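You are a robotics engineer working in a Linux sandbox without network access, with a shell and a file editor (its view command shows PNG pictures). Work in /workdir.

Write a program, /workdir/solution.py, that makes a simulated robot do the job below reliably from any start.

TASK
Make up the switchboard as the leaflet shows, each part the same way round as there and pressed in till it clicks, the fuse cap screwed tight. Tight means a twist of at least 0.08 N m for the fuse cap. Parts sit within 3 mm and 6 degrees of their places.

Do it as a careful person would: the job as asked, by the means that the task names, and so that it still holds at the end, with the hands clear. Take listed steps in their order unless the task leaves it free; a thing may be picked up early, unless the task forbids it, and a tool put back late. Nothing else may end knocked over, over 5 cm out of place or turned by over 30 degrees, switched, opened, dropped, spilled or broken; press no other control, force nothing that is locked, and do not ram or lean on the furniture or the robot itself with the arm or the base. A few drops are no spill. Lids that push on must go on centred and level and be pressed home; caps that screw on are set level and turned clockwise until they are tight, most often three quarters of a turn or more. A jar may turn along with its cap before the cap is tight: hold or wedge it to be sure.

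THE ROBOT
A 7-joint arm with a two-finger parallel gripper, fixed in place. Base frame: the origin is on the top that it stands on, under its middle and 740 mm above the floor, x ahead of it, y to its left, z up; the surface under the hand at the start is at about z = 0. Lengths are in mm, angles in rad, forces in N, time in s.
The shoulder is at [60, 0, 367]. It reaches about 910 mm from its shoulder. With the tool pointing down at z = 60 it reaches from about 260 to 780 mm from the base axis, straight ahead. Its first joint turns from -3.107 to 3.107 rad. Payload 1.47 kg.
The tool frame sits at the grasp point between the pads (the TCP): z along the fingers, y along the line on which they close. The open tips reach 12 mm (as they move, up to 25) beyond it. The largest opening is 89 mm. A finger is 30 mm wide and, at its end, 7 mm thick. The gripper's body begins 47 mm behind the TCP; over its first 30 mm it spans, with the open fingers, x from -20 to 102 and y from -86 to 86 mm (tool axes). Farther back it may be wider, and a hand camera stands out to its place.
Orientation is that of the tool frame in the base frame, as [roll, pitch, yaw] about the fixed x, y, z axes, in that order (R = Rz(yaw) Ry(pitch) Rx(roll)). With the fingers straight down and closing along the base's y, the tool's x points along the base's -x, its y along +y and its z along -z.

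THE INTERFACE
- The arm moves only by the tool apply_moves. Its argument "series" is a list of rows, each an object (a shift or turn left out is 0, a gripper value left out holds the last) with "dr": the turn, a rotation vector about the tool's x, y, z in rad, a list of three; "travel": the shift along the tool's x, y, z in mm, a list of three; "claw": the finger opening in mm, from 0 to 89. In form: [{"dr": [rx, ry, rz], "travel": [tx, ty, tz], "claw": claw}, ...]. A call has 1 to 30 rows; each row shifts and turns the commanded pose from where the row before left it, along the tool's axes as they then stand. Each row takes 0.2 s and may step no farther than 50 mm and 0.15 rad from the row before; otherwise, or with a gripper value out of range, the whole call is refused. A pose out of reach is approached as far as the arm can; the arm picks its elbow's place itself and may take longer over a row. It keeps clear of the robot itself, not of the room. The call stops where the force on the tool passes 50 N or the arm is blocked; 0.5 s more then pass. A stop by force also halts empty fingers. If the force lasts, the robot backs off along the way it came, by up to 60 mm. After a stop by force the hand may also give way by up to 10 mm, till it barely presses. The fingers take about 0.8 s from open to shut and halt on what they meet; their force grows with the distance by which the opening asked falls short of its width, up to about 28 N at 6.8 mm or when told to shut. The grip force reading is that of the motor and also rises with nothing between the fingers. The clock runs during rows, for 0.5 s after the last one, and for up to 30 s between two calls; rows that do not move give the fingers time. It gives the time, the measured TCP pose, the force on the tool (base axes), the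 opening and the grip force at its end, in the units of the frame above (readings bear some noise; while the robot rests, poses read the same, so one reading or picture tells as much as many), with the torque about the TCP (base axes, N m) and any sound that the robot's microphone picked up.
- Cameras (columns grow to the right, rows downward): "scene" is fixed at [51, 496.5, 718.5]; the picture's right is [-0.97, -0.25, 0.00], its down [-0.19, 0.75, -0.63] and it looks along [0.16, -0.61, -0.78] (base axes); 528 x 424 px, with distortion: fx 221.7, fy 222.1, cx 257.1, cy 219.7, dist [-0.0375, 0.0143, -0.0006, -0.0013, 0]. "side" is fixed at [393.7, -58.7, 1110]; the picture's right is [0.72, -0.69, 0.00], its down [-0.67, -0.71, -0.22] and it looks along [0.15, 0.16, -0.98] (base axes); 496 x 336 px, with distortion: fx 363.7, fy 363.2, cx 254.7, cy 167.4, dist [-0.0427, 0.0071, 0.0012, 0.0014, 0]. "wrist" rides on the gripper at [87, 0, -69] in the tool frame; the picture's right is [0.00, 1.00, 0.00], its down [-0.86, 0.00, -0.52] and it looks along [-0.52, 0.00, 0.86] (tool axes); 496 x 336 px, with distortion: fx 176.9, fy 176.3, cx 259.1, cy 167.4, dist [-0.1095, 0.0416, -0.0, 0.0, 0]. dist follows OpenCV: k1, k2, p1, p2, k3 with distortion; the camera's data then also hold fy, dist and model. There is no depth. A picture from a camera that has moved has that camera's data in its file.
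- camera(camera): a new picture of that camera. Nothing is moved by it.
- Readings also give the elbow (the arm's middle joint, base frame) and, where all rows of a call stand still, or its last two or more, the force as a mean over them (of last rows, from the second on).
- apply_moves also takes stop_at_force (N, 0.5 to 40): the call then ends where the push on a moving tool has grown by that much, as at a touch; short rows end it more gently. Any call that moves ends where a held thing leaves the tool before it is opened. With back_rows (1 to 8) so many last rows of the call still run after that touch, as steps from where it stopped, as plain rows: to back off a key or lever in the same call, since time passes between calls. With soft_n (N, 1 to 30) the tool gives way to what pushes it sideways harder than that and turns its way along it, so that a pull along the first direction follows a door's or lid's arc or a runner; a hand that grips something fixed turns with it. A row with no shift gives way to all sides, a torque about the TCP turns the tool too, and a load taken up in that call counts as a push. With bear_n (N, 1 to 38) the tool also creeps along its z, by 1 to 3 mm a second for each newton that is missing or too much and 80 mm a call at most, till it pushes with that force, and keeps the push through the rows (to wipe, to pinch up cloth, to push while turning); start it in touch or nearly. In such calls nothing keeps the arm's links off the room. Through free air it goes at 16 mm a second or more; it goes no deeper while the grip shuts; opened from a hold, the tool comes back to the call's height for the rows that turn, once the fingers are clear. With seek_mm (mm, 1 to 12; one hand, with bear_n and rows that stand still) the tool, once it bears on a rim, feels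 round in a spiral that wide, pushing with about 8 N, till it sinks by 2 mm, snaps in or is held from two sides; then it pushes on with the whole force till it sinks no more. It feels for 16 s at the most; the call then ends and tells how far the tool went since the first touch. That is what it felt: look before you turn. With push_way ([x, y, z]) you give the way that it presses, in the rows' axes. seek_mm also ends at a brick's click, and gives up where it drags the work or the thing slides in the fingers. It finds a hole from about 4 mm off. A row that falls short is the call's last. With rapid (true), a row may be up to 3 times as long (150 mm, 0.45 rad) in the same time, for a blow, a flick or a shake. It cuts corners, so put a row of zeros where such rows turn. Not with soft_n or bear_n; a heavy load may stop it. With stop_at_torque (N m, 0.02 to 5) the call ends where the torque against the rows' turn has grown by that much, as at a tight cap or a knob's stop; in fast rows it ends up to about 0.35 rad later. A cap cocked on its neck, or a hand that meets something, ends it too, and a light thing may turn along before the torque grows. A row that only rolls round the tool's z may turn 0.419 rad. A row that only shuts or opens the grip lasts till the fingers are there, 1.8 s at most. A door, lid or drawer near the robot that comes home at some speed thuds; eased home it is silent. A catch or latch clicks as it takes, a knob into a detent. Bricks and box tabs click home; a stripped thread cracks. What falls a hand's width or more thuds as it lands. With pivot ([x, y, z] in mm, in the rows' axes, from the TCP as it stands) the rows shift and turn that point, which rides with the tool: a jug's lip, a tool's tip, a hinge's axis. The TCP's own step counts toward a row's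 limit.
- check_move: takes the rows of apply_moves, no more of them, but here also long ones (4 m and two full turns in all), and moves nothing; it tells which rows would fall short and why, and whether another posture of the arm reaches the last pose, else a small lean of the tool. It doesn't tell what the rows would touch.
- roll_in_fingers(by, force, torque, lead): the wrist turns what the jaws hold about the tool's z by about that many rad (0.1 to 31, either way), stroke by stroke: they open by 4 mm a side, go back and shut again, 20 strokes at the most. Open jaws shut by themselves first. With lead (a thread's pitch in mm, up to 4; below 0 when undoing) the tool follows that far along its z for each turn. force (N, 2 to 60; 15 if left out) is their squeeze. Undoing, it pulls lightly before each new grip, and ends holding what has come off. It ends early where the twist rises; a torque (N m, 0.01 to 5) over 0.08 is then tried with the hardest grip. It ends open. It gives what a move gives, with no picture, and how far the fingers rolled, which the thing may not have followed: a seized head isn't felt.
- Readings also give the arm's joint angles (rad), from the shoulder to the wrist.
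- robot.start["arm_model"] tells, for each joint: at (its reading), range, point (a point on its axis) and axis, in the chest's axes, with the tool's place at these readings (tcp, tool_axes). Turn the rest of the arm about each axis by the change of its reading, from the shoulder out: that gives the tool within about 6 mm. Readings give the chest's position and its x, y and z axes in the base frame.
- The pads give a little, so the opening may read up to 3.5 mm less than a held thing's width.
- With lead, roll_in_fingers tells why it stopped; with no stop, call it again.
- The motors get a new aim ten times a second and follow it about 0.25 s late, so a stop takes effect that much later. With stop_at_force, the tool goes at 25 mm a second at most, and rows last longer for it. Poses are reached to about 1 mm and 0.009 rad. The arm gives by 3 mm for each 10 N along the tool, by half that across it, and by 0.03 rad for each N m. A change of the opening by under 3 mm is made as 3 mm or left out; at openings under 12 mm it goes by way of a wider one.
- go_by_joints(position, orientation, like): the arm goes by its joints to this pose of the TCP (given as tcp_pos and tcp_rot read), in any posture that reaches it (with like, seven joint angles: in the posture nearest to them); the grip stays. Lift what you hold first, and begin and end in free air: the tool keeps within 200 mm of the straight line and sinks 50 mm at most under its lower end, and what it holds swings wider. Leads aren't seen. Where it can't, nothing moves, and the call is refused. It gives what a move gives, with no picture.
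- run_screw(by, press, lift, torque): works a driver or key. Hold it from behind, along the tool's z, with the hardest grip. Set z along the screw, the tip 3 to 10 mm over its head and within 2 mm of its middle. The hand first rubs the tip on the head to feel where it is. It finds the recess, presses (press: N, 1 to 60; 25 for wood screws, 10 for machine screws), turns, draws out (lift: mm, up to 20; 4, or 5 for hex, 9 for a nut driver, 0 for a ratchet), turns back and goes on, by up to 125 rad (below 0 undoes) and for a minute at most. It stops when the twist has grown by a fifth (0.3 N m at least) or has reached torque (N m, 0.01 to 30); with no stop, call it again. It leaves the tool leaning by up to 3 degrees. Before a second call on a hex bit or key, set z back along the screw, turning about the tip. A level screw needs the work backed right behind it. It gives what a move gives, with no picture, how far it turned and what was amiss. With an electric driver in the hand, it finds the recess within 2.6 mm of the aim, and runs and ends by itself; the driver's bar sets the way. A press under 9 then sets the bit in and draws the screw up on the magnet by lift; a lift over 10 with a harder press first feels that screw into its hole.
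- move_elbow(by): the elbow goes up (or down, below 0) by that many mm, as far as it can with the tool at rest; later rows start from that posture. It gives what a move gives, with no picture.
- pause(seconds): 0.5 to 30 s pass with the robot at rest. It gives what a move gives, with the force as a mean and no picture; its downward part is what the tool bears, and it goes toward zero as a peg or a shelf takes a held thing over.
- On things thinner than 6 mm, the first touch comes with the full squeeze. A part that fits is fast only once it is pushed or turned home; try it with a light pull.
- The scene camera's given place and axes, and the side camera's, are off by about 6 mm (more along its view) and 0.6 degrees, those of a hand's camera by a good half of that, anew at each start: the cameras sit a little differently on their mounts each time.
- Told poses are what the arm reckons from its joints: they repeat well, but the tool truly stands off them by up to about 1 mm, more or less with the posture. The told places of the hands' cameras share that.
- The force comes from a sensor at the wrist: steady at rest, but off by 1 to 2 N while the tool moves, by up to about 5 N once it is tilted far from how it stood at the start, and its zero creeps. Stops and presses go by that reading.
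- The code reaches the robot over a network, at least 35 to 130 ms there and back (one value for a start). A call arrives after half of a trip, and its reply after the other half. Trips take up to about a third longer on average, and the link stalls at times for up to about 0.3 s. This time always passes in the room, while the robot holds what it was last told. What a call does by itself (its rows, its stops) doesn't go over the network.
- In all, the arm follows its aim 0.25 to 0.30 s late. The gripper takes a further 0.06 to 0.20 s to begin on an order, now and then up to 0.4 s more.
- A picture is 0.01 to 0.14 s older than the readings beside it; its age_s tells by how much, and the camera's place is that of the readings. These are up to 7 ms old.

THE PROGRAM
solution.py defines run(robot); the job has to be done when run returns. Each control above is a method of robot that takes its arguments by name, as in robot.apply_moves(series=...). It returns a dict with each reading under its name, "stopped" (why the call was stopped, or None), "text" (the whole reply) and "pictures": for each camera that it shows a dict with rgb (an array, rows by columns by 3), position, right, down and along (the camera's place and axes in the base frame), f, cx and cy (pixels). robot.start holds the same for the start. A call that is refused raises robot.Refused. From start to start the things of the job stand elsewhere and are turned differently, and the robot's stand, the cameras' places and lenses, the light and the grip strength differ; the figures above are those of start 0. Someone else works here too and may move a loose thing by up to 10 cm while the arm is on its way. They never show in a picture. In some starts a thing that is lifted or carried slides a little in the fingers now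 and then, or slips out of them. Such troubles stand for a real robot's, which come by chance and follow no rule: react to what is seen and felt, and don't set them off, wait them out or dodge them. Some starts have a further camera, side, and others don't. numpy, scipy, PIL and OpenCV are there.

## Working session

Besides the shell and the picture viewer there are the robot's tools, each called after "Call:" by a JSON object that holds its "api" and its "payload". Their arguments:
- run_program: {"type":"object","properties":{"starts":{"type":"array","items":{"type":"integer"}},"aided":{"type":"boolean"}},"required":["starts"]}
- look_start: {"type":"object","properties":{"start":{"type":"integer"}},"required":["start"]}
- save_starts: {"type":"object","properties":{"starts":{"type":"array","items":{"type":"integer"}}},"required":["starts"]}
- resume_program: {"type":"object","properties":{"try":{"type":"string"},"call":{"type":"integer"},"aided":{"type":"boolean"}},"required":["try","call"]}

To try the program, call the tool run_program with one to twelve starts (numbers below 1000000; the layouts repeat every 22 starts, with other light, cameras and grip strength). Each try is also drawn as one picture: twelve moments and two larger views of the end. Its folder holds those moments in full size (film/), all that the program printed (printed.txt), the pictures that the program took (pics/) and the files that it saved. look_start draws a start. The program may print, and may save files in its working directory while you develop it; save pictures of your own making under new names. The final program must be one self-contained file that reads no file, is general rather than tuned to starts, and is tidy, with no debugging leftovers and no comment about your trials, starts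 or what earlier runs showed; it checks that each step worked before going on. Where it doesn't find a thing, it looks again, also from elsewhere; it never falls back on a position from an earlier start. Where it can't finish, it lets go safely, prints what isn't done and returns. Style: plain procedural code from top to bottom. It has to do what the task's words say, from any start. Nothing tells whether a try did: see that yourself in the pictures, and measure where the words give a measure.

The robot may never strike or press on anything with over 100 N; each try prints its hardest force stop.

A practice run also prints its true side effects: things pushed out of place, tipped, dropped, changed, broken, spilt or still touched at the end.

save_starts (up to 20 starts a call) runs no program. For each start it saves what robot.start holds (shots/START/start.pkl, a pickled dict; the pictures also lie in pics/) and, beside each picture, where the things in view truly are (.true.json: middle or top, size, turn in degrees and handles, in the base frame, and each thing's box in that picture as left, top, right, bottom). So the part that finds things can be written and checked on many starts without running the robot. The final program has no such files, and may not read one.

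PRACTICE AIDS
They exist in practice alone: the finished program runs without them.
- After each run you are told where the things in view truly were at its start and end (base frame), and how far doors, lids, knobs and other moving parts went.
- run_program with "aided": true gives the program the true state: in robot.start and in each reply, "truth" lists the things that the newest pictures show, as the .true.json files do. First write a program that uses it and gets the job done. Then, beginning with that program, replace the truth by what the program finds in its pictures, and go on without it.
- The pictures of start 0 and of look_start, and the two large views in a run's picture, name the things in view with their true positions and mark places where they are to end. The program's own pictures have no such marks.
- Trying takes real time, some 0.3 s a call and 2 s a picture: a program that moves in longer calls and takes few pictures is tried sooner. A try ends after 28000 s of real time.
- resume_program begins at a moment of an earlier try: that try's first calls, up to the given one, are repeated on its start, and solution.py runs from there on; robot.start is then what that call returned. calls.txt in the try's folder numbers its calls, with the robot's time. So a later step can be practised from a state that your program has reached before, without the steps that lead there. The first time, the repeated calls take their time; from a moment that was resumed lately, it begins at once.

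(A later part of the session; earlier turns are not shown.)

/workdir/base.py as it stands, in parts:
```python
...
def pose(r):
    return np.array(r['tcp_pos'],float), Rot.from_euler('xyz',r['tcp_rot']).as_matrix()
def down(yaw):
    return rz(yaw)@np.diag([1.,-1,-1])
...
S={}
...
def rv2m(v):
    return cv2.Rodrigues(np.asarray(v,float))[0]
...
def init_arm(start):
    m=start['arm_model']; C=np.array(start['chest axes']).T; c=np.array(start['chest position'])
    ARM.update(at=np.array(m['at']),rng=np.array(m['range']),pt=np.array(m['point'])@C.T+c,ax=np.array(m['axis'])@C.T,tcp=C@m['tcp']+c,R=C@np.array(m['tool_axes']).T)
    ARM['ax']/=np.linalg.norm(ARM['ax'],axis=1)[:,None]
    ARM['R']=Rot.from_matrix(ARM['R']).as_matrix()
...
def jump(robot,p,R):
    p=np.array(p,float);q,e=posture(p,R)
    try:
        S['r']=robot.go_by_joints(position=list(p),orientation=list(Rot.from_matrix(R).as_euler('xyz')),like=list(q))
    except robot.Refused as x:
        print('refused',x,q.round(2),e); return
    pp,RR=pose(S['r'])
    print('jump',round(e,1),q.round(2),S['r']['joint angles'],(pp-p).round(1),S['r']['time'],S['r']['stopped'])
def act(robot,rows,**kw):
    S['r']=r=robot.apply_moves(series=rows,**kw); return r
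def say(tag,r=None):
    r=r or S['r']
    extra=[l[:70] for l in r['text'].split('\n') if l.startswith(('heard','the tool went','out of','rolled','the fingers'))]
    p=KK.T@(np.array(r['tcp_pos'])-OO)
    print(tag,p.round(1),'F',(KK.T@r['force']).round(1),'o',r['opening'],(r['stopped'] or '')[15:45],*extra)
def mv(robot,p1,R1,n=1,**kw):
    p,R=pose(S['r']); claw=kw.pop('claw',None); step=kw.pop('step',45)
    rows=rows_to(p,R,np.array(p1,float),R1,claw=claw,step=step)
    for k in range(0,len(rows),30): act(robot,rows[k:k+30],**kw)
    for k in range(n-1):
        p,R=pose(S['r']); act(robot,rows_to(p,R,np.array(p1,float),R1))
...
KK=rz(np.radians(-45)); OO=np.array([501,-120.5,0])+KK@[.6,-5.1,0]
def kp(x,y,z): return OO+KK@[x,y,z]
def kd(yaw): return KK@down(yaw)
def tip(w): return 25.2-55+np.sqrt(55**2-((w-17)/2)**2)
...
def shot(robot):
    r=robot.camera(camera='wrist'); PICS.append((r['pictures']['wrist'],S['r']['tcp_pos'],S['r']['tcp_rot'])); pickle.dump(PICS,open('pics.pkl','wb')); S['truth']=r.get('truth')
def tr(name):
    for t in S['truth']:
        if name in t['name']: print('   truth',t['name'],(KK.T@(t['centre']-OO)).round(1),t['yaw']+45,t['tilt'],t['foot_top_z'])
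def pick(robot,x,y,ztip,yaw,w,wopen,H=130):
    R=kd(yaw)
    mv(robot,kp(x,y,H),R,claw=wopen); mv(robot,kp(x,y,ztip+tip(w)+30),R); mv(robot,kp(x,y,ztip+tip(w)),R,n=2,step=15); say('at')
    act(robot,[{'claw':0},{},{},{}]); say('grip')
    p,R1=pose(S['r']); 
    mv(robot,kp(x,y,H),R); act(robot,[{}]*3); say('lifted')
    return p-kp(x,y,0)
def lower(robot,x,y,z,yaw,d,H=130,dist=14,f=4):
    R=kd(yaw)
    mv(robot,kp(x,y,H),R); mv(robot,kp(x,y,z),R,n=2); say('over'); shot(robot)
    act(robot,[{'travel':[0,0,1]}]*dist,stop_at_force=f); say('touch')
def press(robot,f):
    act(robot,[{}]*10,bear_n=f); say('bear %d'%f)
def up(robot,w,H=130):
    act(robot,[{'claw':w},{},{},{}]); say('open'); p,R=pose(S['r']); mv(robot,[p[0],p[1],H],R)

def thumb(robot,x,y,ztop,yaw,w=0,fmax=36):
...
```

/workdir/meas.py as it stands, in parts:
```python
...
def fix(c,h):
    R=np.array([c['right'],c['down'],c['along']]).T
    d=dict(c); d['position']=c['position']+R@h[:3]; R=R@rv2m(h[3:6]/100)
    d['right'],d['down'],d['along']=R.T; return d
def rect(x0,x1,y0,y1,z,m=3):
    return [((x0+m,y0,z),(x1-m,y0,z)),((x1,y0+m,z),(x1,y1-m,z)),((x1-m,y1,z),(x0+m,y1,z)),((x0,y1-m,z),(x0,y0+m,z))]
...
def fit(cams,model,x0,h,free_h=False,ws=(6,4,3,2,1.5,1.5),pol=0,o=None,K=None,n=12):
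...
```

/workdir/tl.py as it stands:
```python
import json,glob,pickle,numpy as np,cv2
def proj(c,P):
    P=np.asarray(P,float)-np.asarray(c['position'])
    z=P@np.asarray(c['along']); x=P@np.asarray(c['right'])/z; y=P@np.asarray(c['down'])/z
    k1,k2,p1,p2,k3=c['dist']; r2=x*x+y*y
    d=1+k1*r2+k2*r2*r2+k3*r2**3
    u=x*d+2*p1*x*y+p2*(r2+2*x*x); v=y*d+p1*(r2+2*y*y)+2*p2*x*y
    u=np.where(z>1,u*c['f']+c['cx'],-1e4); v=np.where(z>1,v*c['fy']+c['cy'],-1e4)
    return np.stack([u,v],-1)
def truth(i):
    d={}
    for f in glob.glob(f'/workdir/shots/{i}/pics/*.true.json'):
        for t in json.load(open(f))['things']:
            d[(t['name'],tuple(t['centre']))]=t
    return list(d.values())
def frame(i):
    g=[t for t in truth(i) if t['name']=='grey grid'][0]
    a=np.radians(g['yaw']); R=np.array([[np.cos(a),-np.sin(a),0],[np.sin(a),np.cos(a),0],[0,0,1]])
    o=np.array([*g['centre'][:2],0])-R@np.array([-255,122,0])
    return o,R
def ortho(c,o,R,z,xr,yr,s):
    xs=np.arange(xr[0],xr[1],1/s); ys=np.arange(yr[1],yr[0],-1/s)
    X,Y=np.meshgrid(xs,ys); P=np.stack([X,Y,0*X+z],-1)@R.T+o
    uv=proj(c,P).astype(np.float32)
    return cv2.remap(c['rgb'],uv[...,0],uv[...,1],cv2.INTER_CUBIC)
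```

Call:
{"api": "run_program", "payload": {"starts": [14], "aided": true}}

```text
start 14: the program ran to its end; ended at 245 s after 177 calls; force stops 0; side effects: none; picture: runs/012_start14/film.png
truly, at the start (base frame, mm): neutral bar middle [514.0, 32.0, 21.0], turned 124.0 degrees; earth bar middle [609.0, -74.0, 21.0], turned -45.0 degrees; grey grid middle [407.0, 146.0, 26.0], turned -45.0 degrees; indicator lamp middle [310.0, 71.0, 29.0], turned -45.0 degrees; fuse holder middle [618.0, -238.0, 30.0], turned -45.0 degrees; light switch middle [385.0, -4.0, 30.0], turned -45.0 degrees; light switch middle [272.0, 108.0, 30.0], turned -45.0 degrees; light switch middle [655.0, -275.0, 30.0], turned -45.0 degrees; bell push middle [693.0, -313.0, 30.0], turned -45.0 degrees; fan regulator middle [272.0, -1.0, 32.0], turned -45.0 degrees; socket module middle [326.0, -56.0, 28.0], turned -45.0 degrees; socket module middle [572.0, -357.0, 28.0], turned 14.0 degrees; charger module middle [430.0, -266.0, 16.0], turned 172.0 degrees; power switch middle [347.0, 33.0, 30.0], turned -45.0 degrees; power switch middle [743.0, -371.0, 30.0], turned 90.0 degrees; gold face plate middle [768.0, -215.0, 28.0], turned -45.0 degrees
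truly, at the end (base frame, mm): cartridge fuse middle [604.0, -18.0, 28.0], turned -45.0 degrees; neutral bar middle [514.0, 32.0, 21.0], turned 125.0 degrees; earth bar middle [609.0, -74.0, 21.0], turned -45.0 degrees; grey grid middle [498.0, -125.0, 59.0], turned -45.0 degrees; indicator lamp middle [465.0, -42.0, 61.0], turned -45.0 degrees; fuse holder middle [618.0, -238.0, 30.0], turned -45.0 degrees; light switch middle [519.0, -96.0, 76.0], turned -45.0 degrees; light switch middle [272.0, 108.0, 30.0], turned -45.0 degrees; light switch middle [548.0, -126.0, 61.0], turned -45.0 degrees; bell push middle [693.0, -312.0, 30.0], turned -45.0 degrees; fan regulator middle [272.0, -1.0, 32.0], turned -45.0 degrees; socket module middle [326.0, -56.0, 28.0], turned -45.0 degrees; socket module middle [572.0, -357.0, 28.0], turned 14.0 degrees; charger module middle [430.0, -266.0, 16.0], turned 172.0 degrees; power switch middle [347.0, 33.0, 30.0], turned -45.0 degrees; power switch middle [743.0, -371.0, 30.0], turned 90.0 degrees
,-3,19  52.8/7,-3,17  51.3/8,-2,17  49.9/8,-2,16  48.6/9,-2,15  47.2/9,-2,15  46.7/11,-1,14  45.3/11,-1,14  43.5/11,-2,13 
open [-2.5 34.9 91.3] F [-0.2 -0.1 -0.5] o 54.7 
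   truth neutral bar [-99.2 122.1  21. ] 169.0 0 [12.0, 30.0]
   truth indicator lamp [-83.   35.2  61. ] 0.0 1 [43.0, 78.0]
   truth fuse holder [165.2   4.7  30. ] 0.0 0 [12.0, 48.0]
   truth light switch [-6.6 35.2 76. ] 0.0 85 [63.0, 89.0]
   truth light switch [-324.1    4.7   30. ] 0.0 0 [12.0, 48.0]
   truth light switch [218.2   5.5  30. ] 0.0 0 [12.0, 48.0]
   truth bell push [270.6   5.5  30. ] 0.0 0 [12.0, 48.0]
   truth fan regulator [-247.   -72.3   32. ] 0.0 0 [12.0, 52.0]
   truth socket module [-170.  -73.   28.] 0.0 0 [12.0, 44.0]
   truth socket module [ 216.8 -111.9   28. ] 59.0 0 [12.0, 44.0]
   truth charger module [  52.1 -148.    16. ] 217.0 0 [0.0, 32.0]
at [217.6   5.5  59.1] F [-0.   0.6  0.1] o 60.0 
grip [217.6   5.5  58.9] F [-0.   0.1  0. ] o 44.9 
lifted [218.2   4.2 129.8] F [ 0.3  0.6 -0.6] o 44.9 
probe [ 35.7  33.9 111.1] F [-0.3  0.3  0. ] o 44.9 6: the force on the tool chang
probe [ 35.5  34.1 111.2] F [-0.6  0.2  0. ] o 44.9 7: the force on the tool chang
probe [ 35.2  33.8 110. ] F [-0.4  0.1 -0.3] o 44.9 8: the force on the tool chang
probe [ 35.9  33.9 111. ] F [-0.1  0.6  0. ] o 44.9 7: the force on the tool chang
probe [ 35.3  33.3 110.4] F [-0.3  0.4 -0.1] o 44.9 8: the force on the tool chang
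 63.5/-1,-0,2  63.4/-2,-0,5  63.3/-3,-1,7  63.2/-4,-1,9  63.2/-4,-2,11  63.1/-5,-2,14  55.0/-2,-1,5  53.7/-0,0,-1  52.6/0,1,-1  51.5/0,0,-1  50.4/0,1,-1  49.1/0,0,-1  48.2/0,0,-1  46.6/-0,0,-1  45.7/-0,0,-1  44.8/-0,0,-1  43.5/0,0,-1  43.4/-1,-0,2  43.4/-1,-0,4  43.3/-2,-1,7  43.2/-4,-2,11  43.0/-5,-2,13  42.9/-6,-3,15  42.8/-7,-3,18 
open [35.8 34.2 89.8] F [-0.1  0.2 -0.4] o 54.7 
   truth neutral bar [-99.2 122.1  21. ] 170.0 0 [12.0, 30.0]
   truth indicator lamp [-81.6  35.2  61. ] 0.0 1 [43.0, 78.0]
   truth fuse holder [165.2   4.7  30. ] 0.0 0 [12.0, 48.0]
   truth light switch [-5.2 35.2 76. ] 0.0 85 [63.0, 89.0]
   truth light switch [-324.1    4.7   30. ] 0.0 0 [12.0, 48.0]
   truth light switch [36.5 34.4 61. ] 0.0 0 [43.0, 79.0]
   truth bell push [270.6   5.5  30. ] 0.0 0 [12.0, 48.0]
   truth fan regulator [-247.   -72.3   32. ] 0.0 0 [12.0, 52.0]
   truth socket module [-170.  -73.   28.] 0.0 0 [12.0, 44.0]
   truth socket module [ 216.8 -111.9   28. ] 59.0 0 [12.0, 44.0]
   truth charger module [  52.1 -148.    16. ] 217.0 0 [0.0, 32.0]
```

```bash
cd /workdir; sed "s/the force on the tool.*//" runs/012_start14/printed.txt | grep -v -E "^(at|lifted|grip|   truth|jump)" | cut -c1-500 | head -18; python3 - <<'E'
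import cv2,glob,numpy as np,pickle
p=pickle.load(open('/workdir/runs/012_start14/pics.pkl','rb'))
ims=[x[0]['rgb'][...,::-1] for x in p]; print(len(ims))
f=lambda im:cv2.resize(((im[:210,100:400]/255.)**0.6*255).astype(np.uint8),None,fx=1.7,fy=1.7,interpolation=cv2.INTER_CUBIC)
cv2.imwrite('/workdir/v/b.png',np.vstack([np.hstack([f(ims[j]) for j in k]) for k in ((0,1,2),(3,4,7))]))
E
```

```text
refused it found no way there; nothing moved [-1.09 -1.27  0.19  3.14  0.69  1.3   1.04] 113.93427750191226
over [ -0.  -34.2  86.3] F [-0.4 -0.1 -1.1] o 49.9 
touch [  0.8 -33.6  79.6] F [-0.7 -0.1  0.7] o 49.9 11: 
open [  0.3 -34.3  78.8] F [-0.1  0.1 -0.3] o 62.4 
thumb touch [ 0.3 -0.2 90.8] F [0.1 0.5 0.1] o 0.0 16: 
   66.2/2    66.1/5    66.1/7    66.0/12    65.9/15    65.9/17    65.8/20    65.8/22    65.8/24    64.9/26 SNAP
pressed [ 0.5  0.3 89.4] F [-11.3  -5.4  26. ] o 0.0  heard: snap
probe [-82.6  33.9 107.1] F [-0.7  0.4 -0.3] o 44.9 
 58.4/-0,0,1  57.5/-1,0,3  57.0/-1,-0,4  55.3/-1,0,3  54.7/-1,2,3  52.8/-1,0,3  51.8/-1,0,3  51.1/-1,0,4  50.2/-2,-0,7  50.0/-3,0,7  49.6/-3,-0,10  49.1/-4,-0,12  48.6/-4,-1,14  48.4/-5,-1,15  45.1/-3,0,10  43.7/-3,0,9 SNAP
open [-82.4  34.4  91.8] F [ 0.3  0.8 -0.3] o 54.7 
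probe [-11.6  33.7 110.7] F [-0.   0.4 -0.1] o 44.9 7: 
probe [-10.9  33.8 110.7] F [0.7 0.6 0. ] o 44.9 7: 
probe [-11.8  34.  110.5] F [ 0.1  0.6 -0.2] o 44.9 7: 
probe [-11.3  33.5 110.6] F [-0.2  0.2 -0.2] o 44.9 7: 
probe [-11.6  33.6 110.4] F [-0.4  0.1  0.5] o 44.9 7: 
 62.7/1,-0,2  62.6/-0,-1,5  62.6/-1,-1,7  62.5/-2,-2,10  62.5/-2,-2,14  62.5/-2,-3,16  62.5/-3,-3,18  61.4/-2,-3,19  60.6/-1,-3,19  59.9/-0,-3,20  59.2/1,-3,19  58.6/2,-3,19  57.3/3,-3,19  56.5/4,-3,19  55.4/5,-3,19  53.7/6,-3,19  52.8/7,-3,17  51.3/8,-2,17  49.9/8,-2,16  48.6/9,-2,15  47.2/9,-2,15  46.7/11,-1,14  45.3/11,-1,14  43.5/11,-2,13 
open [-2.5 34.9 91.3] F [-0.2 -0.1 -0.5] o 54.7 
probe [ 35.7  33.9 111.1] F [-0.3  0.3  0. ] o 44.9 6: 
9
```

View /workdir/v/b.png

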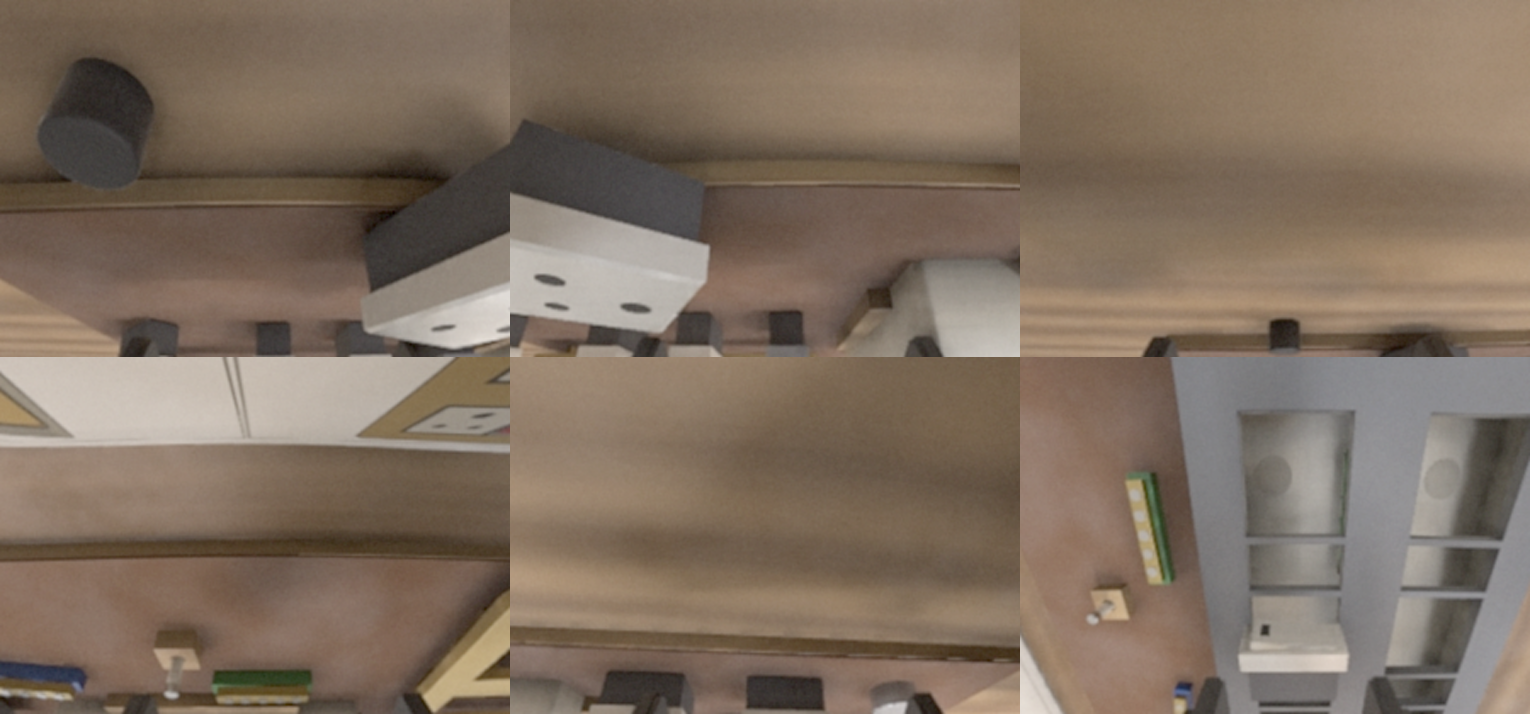

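```bash
cd /workdir; python3 - <<'E'
from meas import *
np.set_printoptions(precision=2,suppress=True,linewidth=150)
h=np.array([-2.73,1.58,-0.43,-0.16,0.69,0.24])
L=lambda n:[p[0] for p in pickle.load(open(f'runs/{n}_start14/pics.pkl','rb'))]
c7=L('007'); c6=L('006')[:14]; c12=L('012'); c11=L('011'); c10=L('010')
o,K=frame(14); o=np.array([501.,-120.5,0])+K@[.6,-5.1,0]
def circ(x,y,r,z):
    a=np.linspace(0,2*np.pi,25); p=np.c_[x+r*np.cos(a),y+r*np.sin(a),z+0*a]; return list(zip(p[:-1],p[1:]))
def C(name,cs,x0,pol,ws=(3,2,1.5,1.5)):
    x,e=fit(cs,lambda x:circ(*x),x0,h,ws=ws,pol=pol,o=o,K=K,n=1); print(name,x,round(e,2))
def R(name,cs,x0,pol,ws=(3,2,1.5,1.5),m=2,fz=False):
    def mod(x): return rect(x[0]-x[2]/2,x[0]+x[2]/2,x[1]-x[3]/2,x[1]+x[3]/2,x0[4] if fz else x[4],m)
    x,e=fit(cs,mod,x0,h,ws=ws,pol=pol,o=o,K=K); print(name,x,round(e,2))
C('knob',[c7[22],c7[13],c7[3],c7[12],c7[15],c6[1]],[-315,-73,13,28],1,ws=(5,3,2,1.5))
C('cap top',[c6[13],c12[0],c12[2]],[303,-145,9,20],0,ws=(9,6,3,2,1.5))
C('collar',[c6[4],c6[5]],[165,5,5.5,48],0,ws=(2,1.5,1))
C('hole',[c6[4],c6[5]],[165,5,3.7,48],-1,ws=(2,1.5,1))
C('fuse',[c7[20],c7[21],c12[3]],[0,150,3,44],1,ws=(3,1.5,1))
R('stand',[c7[20],c7[21],c12[3],c7[3]],[0,150,18,18,22],1)
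R('brass',[c7[20],c7[21],c12[3],c7[0],c7[1],c7[3],c7[17]],[43,115,52,8,28],0,ws=(2,1.5,1))
R('base',[c7[20],c7[21],c12[3],c7[0],c7[1],c7[3],c7[17]],[43,115,60,12,20],0,ws=(2,1.5,1))
C('spindle',[c7[22],c7[13],c11[7],c11[8]][:2],[-247,-73,3,52],0,ws=(1.5,1))
ims=[]
for c,z,xr,yr in [(c12[3],30,(0,90),(95,155)),(c7[20],30,(0,90),(95,155)),(c6[5],44,(130,220),(-25,35)),(c10[8],20,(-390,-210),(50,170)),(c7[22],44,(-300,-210),(-103,-43)),(c12[1],44,(170,260),(-140,-80))]:
    ims.append(ortho(fix(c,h),o,K,z,xr,yr,450/(xr[1]-xr[0])))
cv2.imwrite('v/a.png',(255*(np.vstack([np.hstack(ims[:3]),np.hstack(ims[3:])])[...,::-1]/255.)**.7).astype(np.uint8))
ims=[]
for i,k in((20,'side'),(42,'side'),(20,'scene'),(9,'scene'),(10,'scene'),(31,'side'),(12,'scene')):
    if i>39: continue
    s=pickle.load(open(f'shots/{i}/start.pkl','rb')); c=s['pictures'][k]; u=proj(c,[50,0,50]).astype(int)
    im=cv2.copyMakeBorder(c['rgb'],100,100,100,100,0)[u[1]+10:u[1]+190,u[0]+10:u[0]+190]
    ims.append(cv2.resize(im,None,fx=2.5,fy=2.5,interpolation=cv2.INTER_CUBIC))
cv2.imwrite('v/b.png',(255*(np.vstack([np.hstack(ims[:3]),np.hstack(ims[3:])])[...,::-1]/255.)**.7).astype(np.uint8))
E
```

```text
knob [-319.66  -72.55   14.02   26.29] 0.2
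cap top [ 308.91 -139.16    9.42   17.83] 0.19
collar [165.13   5.15   4.78  46.42] 0.5
hole [165.3    4.58   4.01  48.13] 0.11
fuse [  0.25 149.84   2.71  43.37] 0.13
stand [  0.16 149.89  20.08  19.83  23.83] 0.1
brass [ 43.23 113.98  54.06   8.14  29.76] 0.18
base [ 43.14 113.89  60.74  12.13  22.97] 0.32
spindle [-246.66  -72.32    3.63   51.81] 0.06
```

View /workdir/v/a.png

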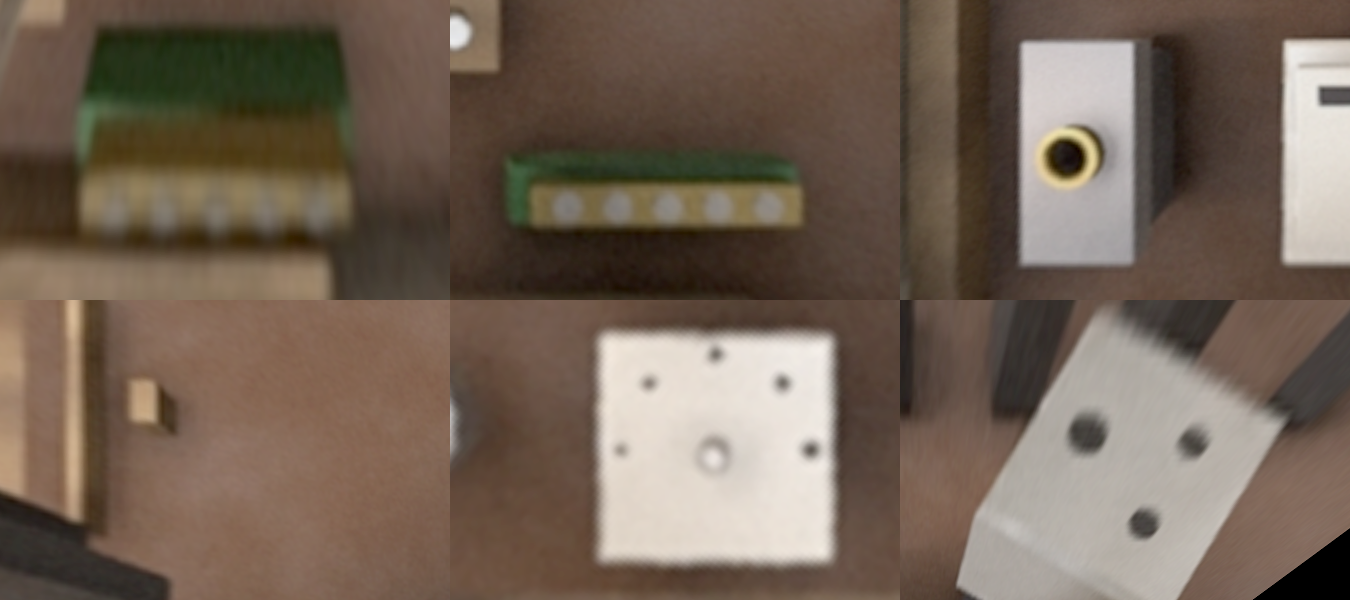

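View /workdir/v/b.png

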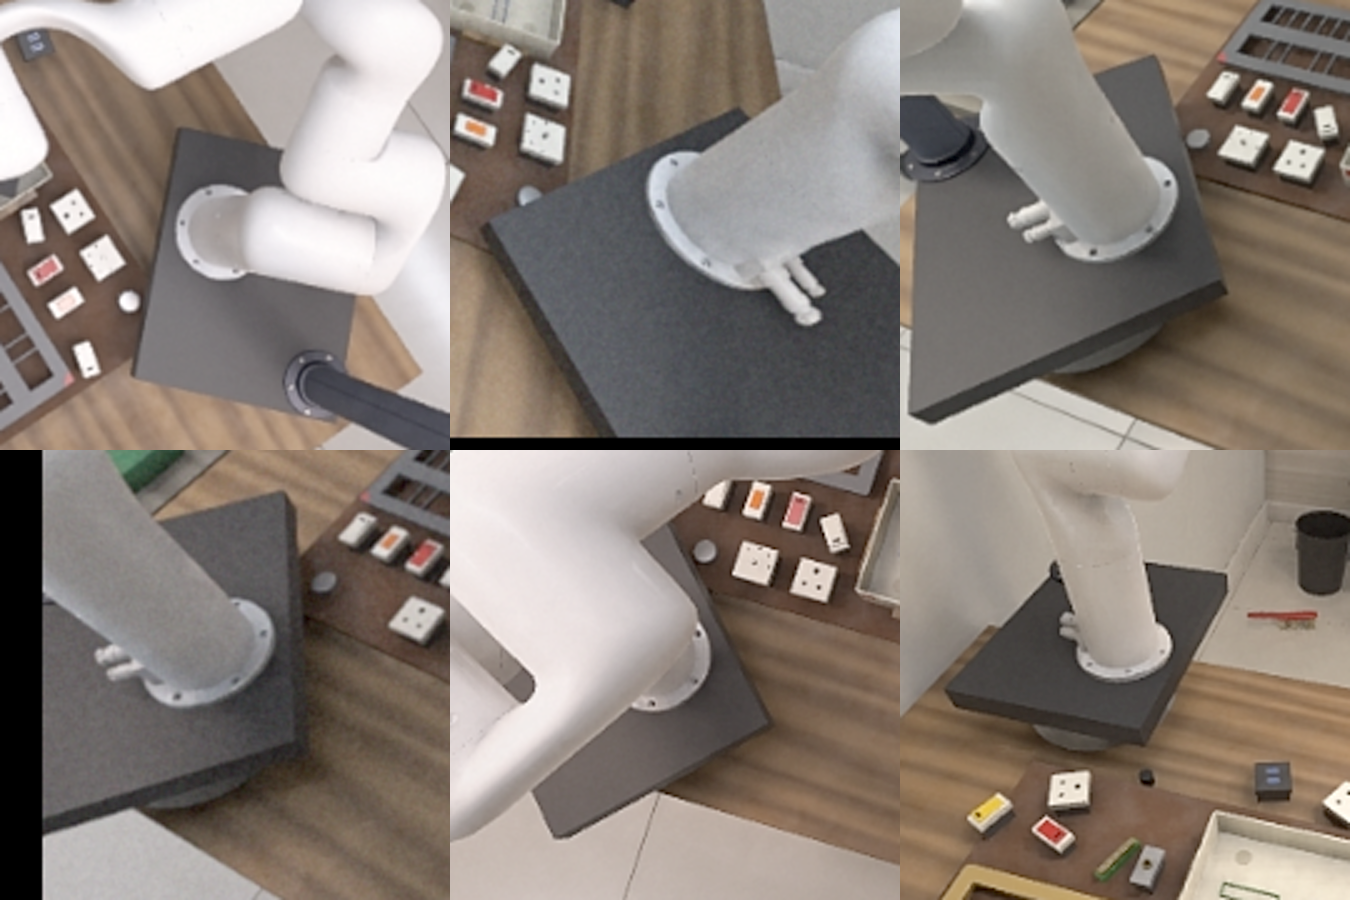

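```bash
cd /workdir; python3 - <<'E'
from meas import *
ims=[]
for i,k in((20,'side'),(9,'scene'),(12,'scene'),(2,'side')):
    s=pickle.load(open(f'shots/{i}/start.pkl','rb')); c=s['pictures'][k]
    im=ortho(c,np.zeros(3),np.eye(3),100,(-200,200),(-200,260),.9).copy()
    cv2.rectangle(im,(int(.9*70),int(.9*55)),(int(.9*330),int(.9*395)),(255,255,0),1); ims.append(im)
cv2.imwrite('v/a.png',np.hstack(ims)[...,::-1])
E
cat >> base.py <<'E'
def enter(robot,x,y,zrim,R,mode):
    # zrim: TCP height when the part meets the rim
    mv(robot,kp(x,y,zrim+20),R); mv(robot,kp(x,y,zrim+2),R,n=2)
    act(robot,[{'travel':[0,0,1]}]*7,stop_at_force=3); say('probe')
    t=S['r']['time']
    if S['r']['tcp_pos'][2]>zrim-2.5:
        if mode=='seek':
            act(robot,[{}]*2,bear_n=4,seek_mm=3); say('seek %.0fs %s'%(S['r']['time']-t,S['r'].get('mean force')))
        else:
            last=np.zeros(3)
            for k in range(1,30):
                a=np.sqrt(k)*3.0; v=.42*np.sqrt(k)*np.array([np.cos(a),np.sin(a),0])
                act(robot,[{'travel':list(v-last)},{}],bear_n=3); last=v
                if S['r']['tcp_pos'][2]<zrim-2.5: break
            say('spiral %d %.0fs'%(k,S['r']['time']-t))
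def push(robot,zend,fmax=20):
    for k in range(14):
        z=S['r']['tcp_pos'][2]
        if z<zend+.7: break
        F=pose(S['r'])[1].T@S['r']['force']
        r=act(robot,[{'travel':[.12*F[0],.12*F[1],min(z-zend,3)]},{},{}]); F=KK.T@r['mean force']
        print(' %.1f/%.0f,%.0f,%.0f'%(r['tcp_pos'][2]-zend,*F),'SNAP' if 'heard' in r['text'] else '',end='')
        if F[2]>fmax: break
    print()
E
cat base.py > solution.py; cat >> solution.py <<'E'
def run(robot):
    S['r']=robot.start; init_arm(robot.start); P=np.pi/2
    jump(robot,[400,0,330],down(0))
    g=pick(robot,-255,127-34,22,P,50,62)
    lower(robot,0,-34,22+tip(50)+42,P,g,dist=20)
    up(robot,62); thumb(robot,0,0,66,0)
    for (x,y,tx,ty,dx,dy,mode,top) in [(-271,5,-82.25,34,1.2,0,'seek',77),(165,5,-58.75,34,0,1.2,'own',79),(-324,5,-35.25,34,-1.2,0,'own',79),(-165,5,-11.75,34,-1,1,'seek',79),(218,5,11.75,34,1,1,'own',79),(-247,-73,70.5,34,1,-1,'seek',75),(-170,-73,-70.5,-34,-1,-1,'own',75)]:
        g=pick(robot,x,y,34.5,0,45,60)
        enter(robot,tx+dx,ty+dy,g[2]+53,kd(0),mode); push(robot,g[2]+31+11)
        up(robot,52); thumb(robot,tx,ty,top+3,P,w=20 if tx==70.5 else 0); mv(robot,kp(tx,ty,135),kd(0))
    shot(robot); tr('')
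    R=kd(0)@rv2m([0,-0.1,0]); R=rv2m(KK@[0,-.12,0])@kd(0); z=27.5+tip(21.5)
    d=-40
    mv(robot,kp(255+d,127,120),R,claw=36); mv(robot,kp(255+d,127,z+15),R); mv(robot,kp(255+d,127,z),R,n=2); say('at')
    act(robot,[{'claw':0},{},{},{}]); say('grip'); mv(robot,kp(255+d,127,125),R); act(robot,[{}]*3); say('up'); shot(robot); tr('plate')
    mv(robot,kp(d,0,125),R); mv(robot,kp(d,0,z+55),R,n=2); shot(robot); tr('plate')
    act(robot,[{'travel':list(R.T@[0,0,-1])}]*15,stop_at_force=3); say('touch'); shot(robot); tr('plate')
    up(robot,28); shot(robot); tr('plate'); thumb(robot,0,0,75,0); shot(robot); tr('plate')
    g=pick(robot,0.2,150,34,0,6,20)
    mv(robot,kp(-58.75,34,150),kd(0))
    enter(robot,-58.75,34,g[2]-12+79,kd(0),'own'); shot(robot); push(robot,g[2]-12+79-18,8)
    up(robot,16,H=150); shot(robot); tr('fuse')
    thumb(robot,-58.75,34,85,0,fmax=15); shot(robot); tr('fuse')
    g=pick(robot,-319.7,-72.6,16,0,28,42); shot(robot)
    enter(robot,70.5,34,g[2]-12+83,kd(0),'own'); shot(robot); push(robot,g[2]-12+73,22)
    up(robot,38,H=150); shot(robot); tr('knob')
    g=pick(robot,309,-139.2,7,0,19,34); mv(robot,kp(309,-139,150),kd(0)); mv(robot,kp(-58,34,150),kd(0)); shot(robot)
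    mv(robot,kp(-58.75,34,g[2]+92),kd(0),n=2); act(robot,[{'travel':[0,0,1]}]*20,stop_at_force=3); say('cap touch %.1f'%g[2]); shot(robot)
    press(robot,4); shot(robot)
    S['r']=robot.roll_in_fingers(by=12,force=20,torque=0.12,lead=1.0); print(S['r']['text']); shot(robot)
    up(robot,30,H=160); shot(robot); tr('')
E
```

```text
(no output)
```

Call:
{"api": "run_program", "payload": {"starts": [14], "aided": true}}

```text
start 14: the program ran to its end; ended at 622 s after 418 calls; force stops 0; side effects: none; picture: runs/013_start14/film.png
truly, at the start (base frame, mm): neutral bar middle [514.0, 32.0, 21.0], turned 124.0 degrees; earth bar middle [609.0, -74.0, 21.0], turned -45.0 degrees; grey grid middle [407.0, 146.0, 26.0], turned -45.0 degrees; indicator lamp middle [310.0, 71.0, 29.0], turned -45.0 degrees; fuse holder middle [618.0, -238.0, 30.0], turned -45.0 degrees; light switch middle [385.0, -4.0, 30.0], turned -45.0 degrees; light switch middle [272.0, 108.0, 30.0], turned -45.0 degrees; light switch middle [655.0, -275.0, 30.0], turned -45.0 degrees; bell push middle [693.0, -313.0, 30.0], turned -45.0 degrees; fan regulator middle [272.0, -1.0, 32.0], turned -45.0 degrees; socket module middle [326.0, -56.0, 28.0], turned -45.0 degrees; socket module middle [572.0, -357.0, 28.0], turned 14.0 degrees; charger module middle [430.0, -266.0, 16.0], turned 172.0 degrees; power switch middle [347.0, 33.0, 30.0], turned -45.0 degrees; power switch middle [743.0, -371.0, 30.0], turned 90.0 degrees; gold face plate middle [768.0, -215.0, 28.0], turned -45.0 degrees
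truly, at the end (base frame, mm): neutral bar middle [515.0, 31.0, 21.0], turned 125.0 degrees; earth bar middle [610.0, -75.0, 21.0], turned -45.0 degrees; grey grid middle [499.0, -125.0, 59.0], turned -45.0 degrees; indicator lamp middle [464.0, -43.0, 61.0], turned -45.0 degrees; fuse holder middle [481.0, -60.0, 62.0], turned -45.0 degrees; light switch middle [515.0, -93.0, 67.0], turned -45.0 degrees; light switch middle [498.0, -76.0, 67.0], turned -45.0 degrees; light switch middle [532.0, -109.0, 67.0], turned -45.0 degrees; bell push middle [694.0, -313.0, 30.0], turned -45.0 degrees; fan regulator middle [573.0, -151.0, 63.0], turned -45.0 degrees; socket module middle [425.0, -100.0, 60.0], turned -44.0 degrees; socket module middle [574.0, -358.0, 28.0], turned 14.0 degrees; charger module middle [430.0, -266.0, 16.0], turned 172.0 degrees; power switch middle [349.0, 33.0, 30.0], turned -45.0 degrees; power switch middle [745.0, -372.0, 30.0], turned 90.0 degrees; gold face plate middle [498.0, -122.0, 76.0], turned -44.0 degrees
8.8/5    88.6/7    88.5/9    88.3/10    88.1/13    87.8/15 
pressed [-57.9  34.7 112.3] F [-3.5 -3.2 15.4] o 0.0 
   truth cartridge fuse [-57.5  35.2  72. ] 0.0 1 [56.0, 88.0]
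   truth fuse holder [-58.2  34.4  61. ] 0.0 1 [43.0, 80.0]
at [-319.4  -73.2   41.7] F [-0.3 -0.3 -0.5] o 41.5 
grip [-319.4  -73.2   41.6] F [-0.4 -0.6 -0.3] o 30.0 
lifted [-319.6  -72.9   87.8] F [-0.6 -0.4 -0.4] o 30.0 
probe [ 70.5  33.4 114.4] F [-0.8 -0.4 -0.3] o 29.5 3: the force on the tool chang
spiral 29 32s [ 68.7  34.1 110.3] F [-0.9 -2.5  4.4] o 29.5 
 7.6/-3,-4,10  7.6/-2,-4,13  7.1/-4,-6,18 SNAP 6.5/-4,-5,23 
open [ 69.3  34.4 109.2] F [-0.3 -0.7 -0.1] o 38.4 
at [ 308.7 -139.4   31.8] F [-0.6 -2.5 -0.6] o 34.1 
grip [ 308.7 -138.4   32. ] F [-0.2 -0.9  0.2] o 18.7 
lifted [ 309.6 -139.2  129.9] F [-0.2 -0.4 -0.5] o 18.7 
cap touch 32.0 [-58.5  33.7 110.9] F [ 0.  -0.6 -0.2] o 18.7 15: the force on the tool chan
bear 4 [-58.6  33.8 110.9] F [ 0.9 -1.9  4.5] o 18.7 
time: 619.1
tcp_pos: [480.9, -59.6, 109.3]
tcp_rot: [-3.136, 0.002, -1.724]
force: [-0.9, -0.7, -0.4]
mean force: [-1.05, -0.73, -0.26]
torque: [0.11, -0.14, 0.0]
opening: 28.8
finger_force: 0.1
joint angles: [1.915, -0.586, -2.112, 2.356, -0.888, 0.654, 2.215]
elbow: [164.9, -158.9, 596.0]
chest position: [0.2, -0.1, 367.1]
chest axes: [[1.0, 0.0, 0.0], [0.0, 1.0, 0.0], [0.0, 0.0, 1.0]]
fingers rolled: 11.24
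strokes: 8
stopped: the twist at the wrist rose to the torque asked for
open [-57.9  33.9 109.3] F [-0.4 -1.1 -0.3] o 28.8 
   truth neutral bar [-97.8 122.1  21. ] 170.0 0 [12.0, 30.0]
   truth earth bar [ 44.3 114.3  21. ] 0.0 0 [12.0, 30.0]
   truth grey grid [ 1.2  0.5 59. ] 0.0 0 [52.0, 65.0]
   truth indicator lamp [-81.6  33.7  61. ] 0.0 1 [44.0, 78.0]
   truth fuse holder [-57.5  33.7  62. ] 0.0 0 [44.0, 80.0]
   truth light switch [-10.1  34.4  67. ] 0.0 6 [47.0, 87.0]
   truth light switch [-34.2  34.4  67. ] 0.0 4 [47.0, 87.0]
   truth light switch [13.2 35.2 67. ] 0.0 6 [47.0, 87.0]
   truth bell push [272.    5.5  30. ] 0.0 0 [12.0, 48.0]
   truth fan regulator [71.9 34.4 63. ] 0.0 0 [43.0, 83.0]
   truth socket module [-68.8 -34.1  60. ] 1.0 0 [44.0, 76.0]
   truth socket module [ 219.  -111.2   28. ] 59.0 0 [12.0, 44.0]
   truth charger module [  52.1 -148.    16. ] 217.0 0 [0.0, 32.0]
   truth power switch [-216.6    6.2   30. ] 0.0 0 [12.0, 48.0]
   truth power switch [ 3.498e+02 -2.000e-01  3.000e+01] 135.0 0 [12.0, 48.0]
   truth gold face plate [-1.7  1.9 76. ] 1.0 4 [65.0, 87.0]
```

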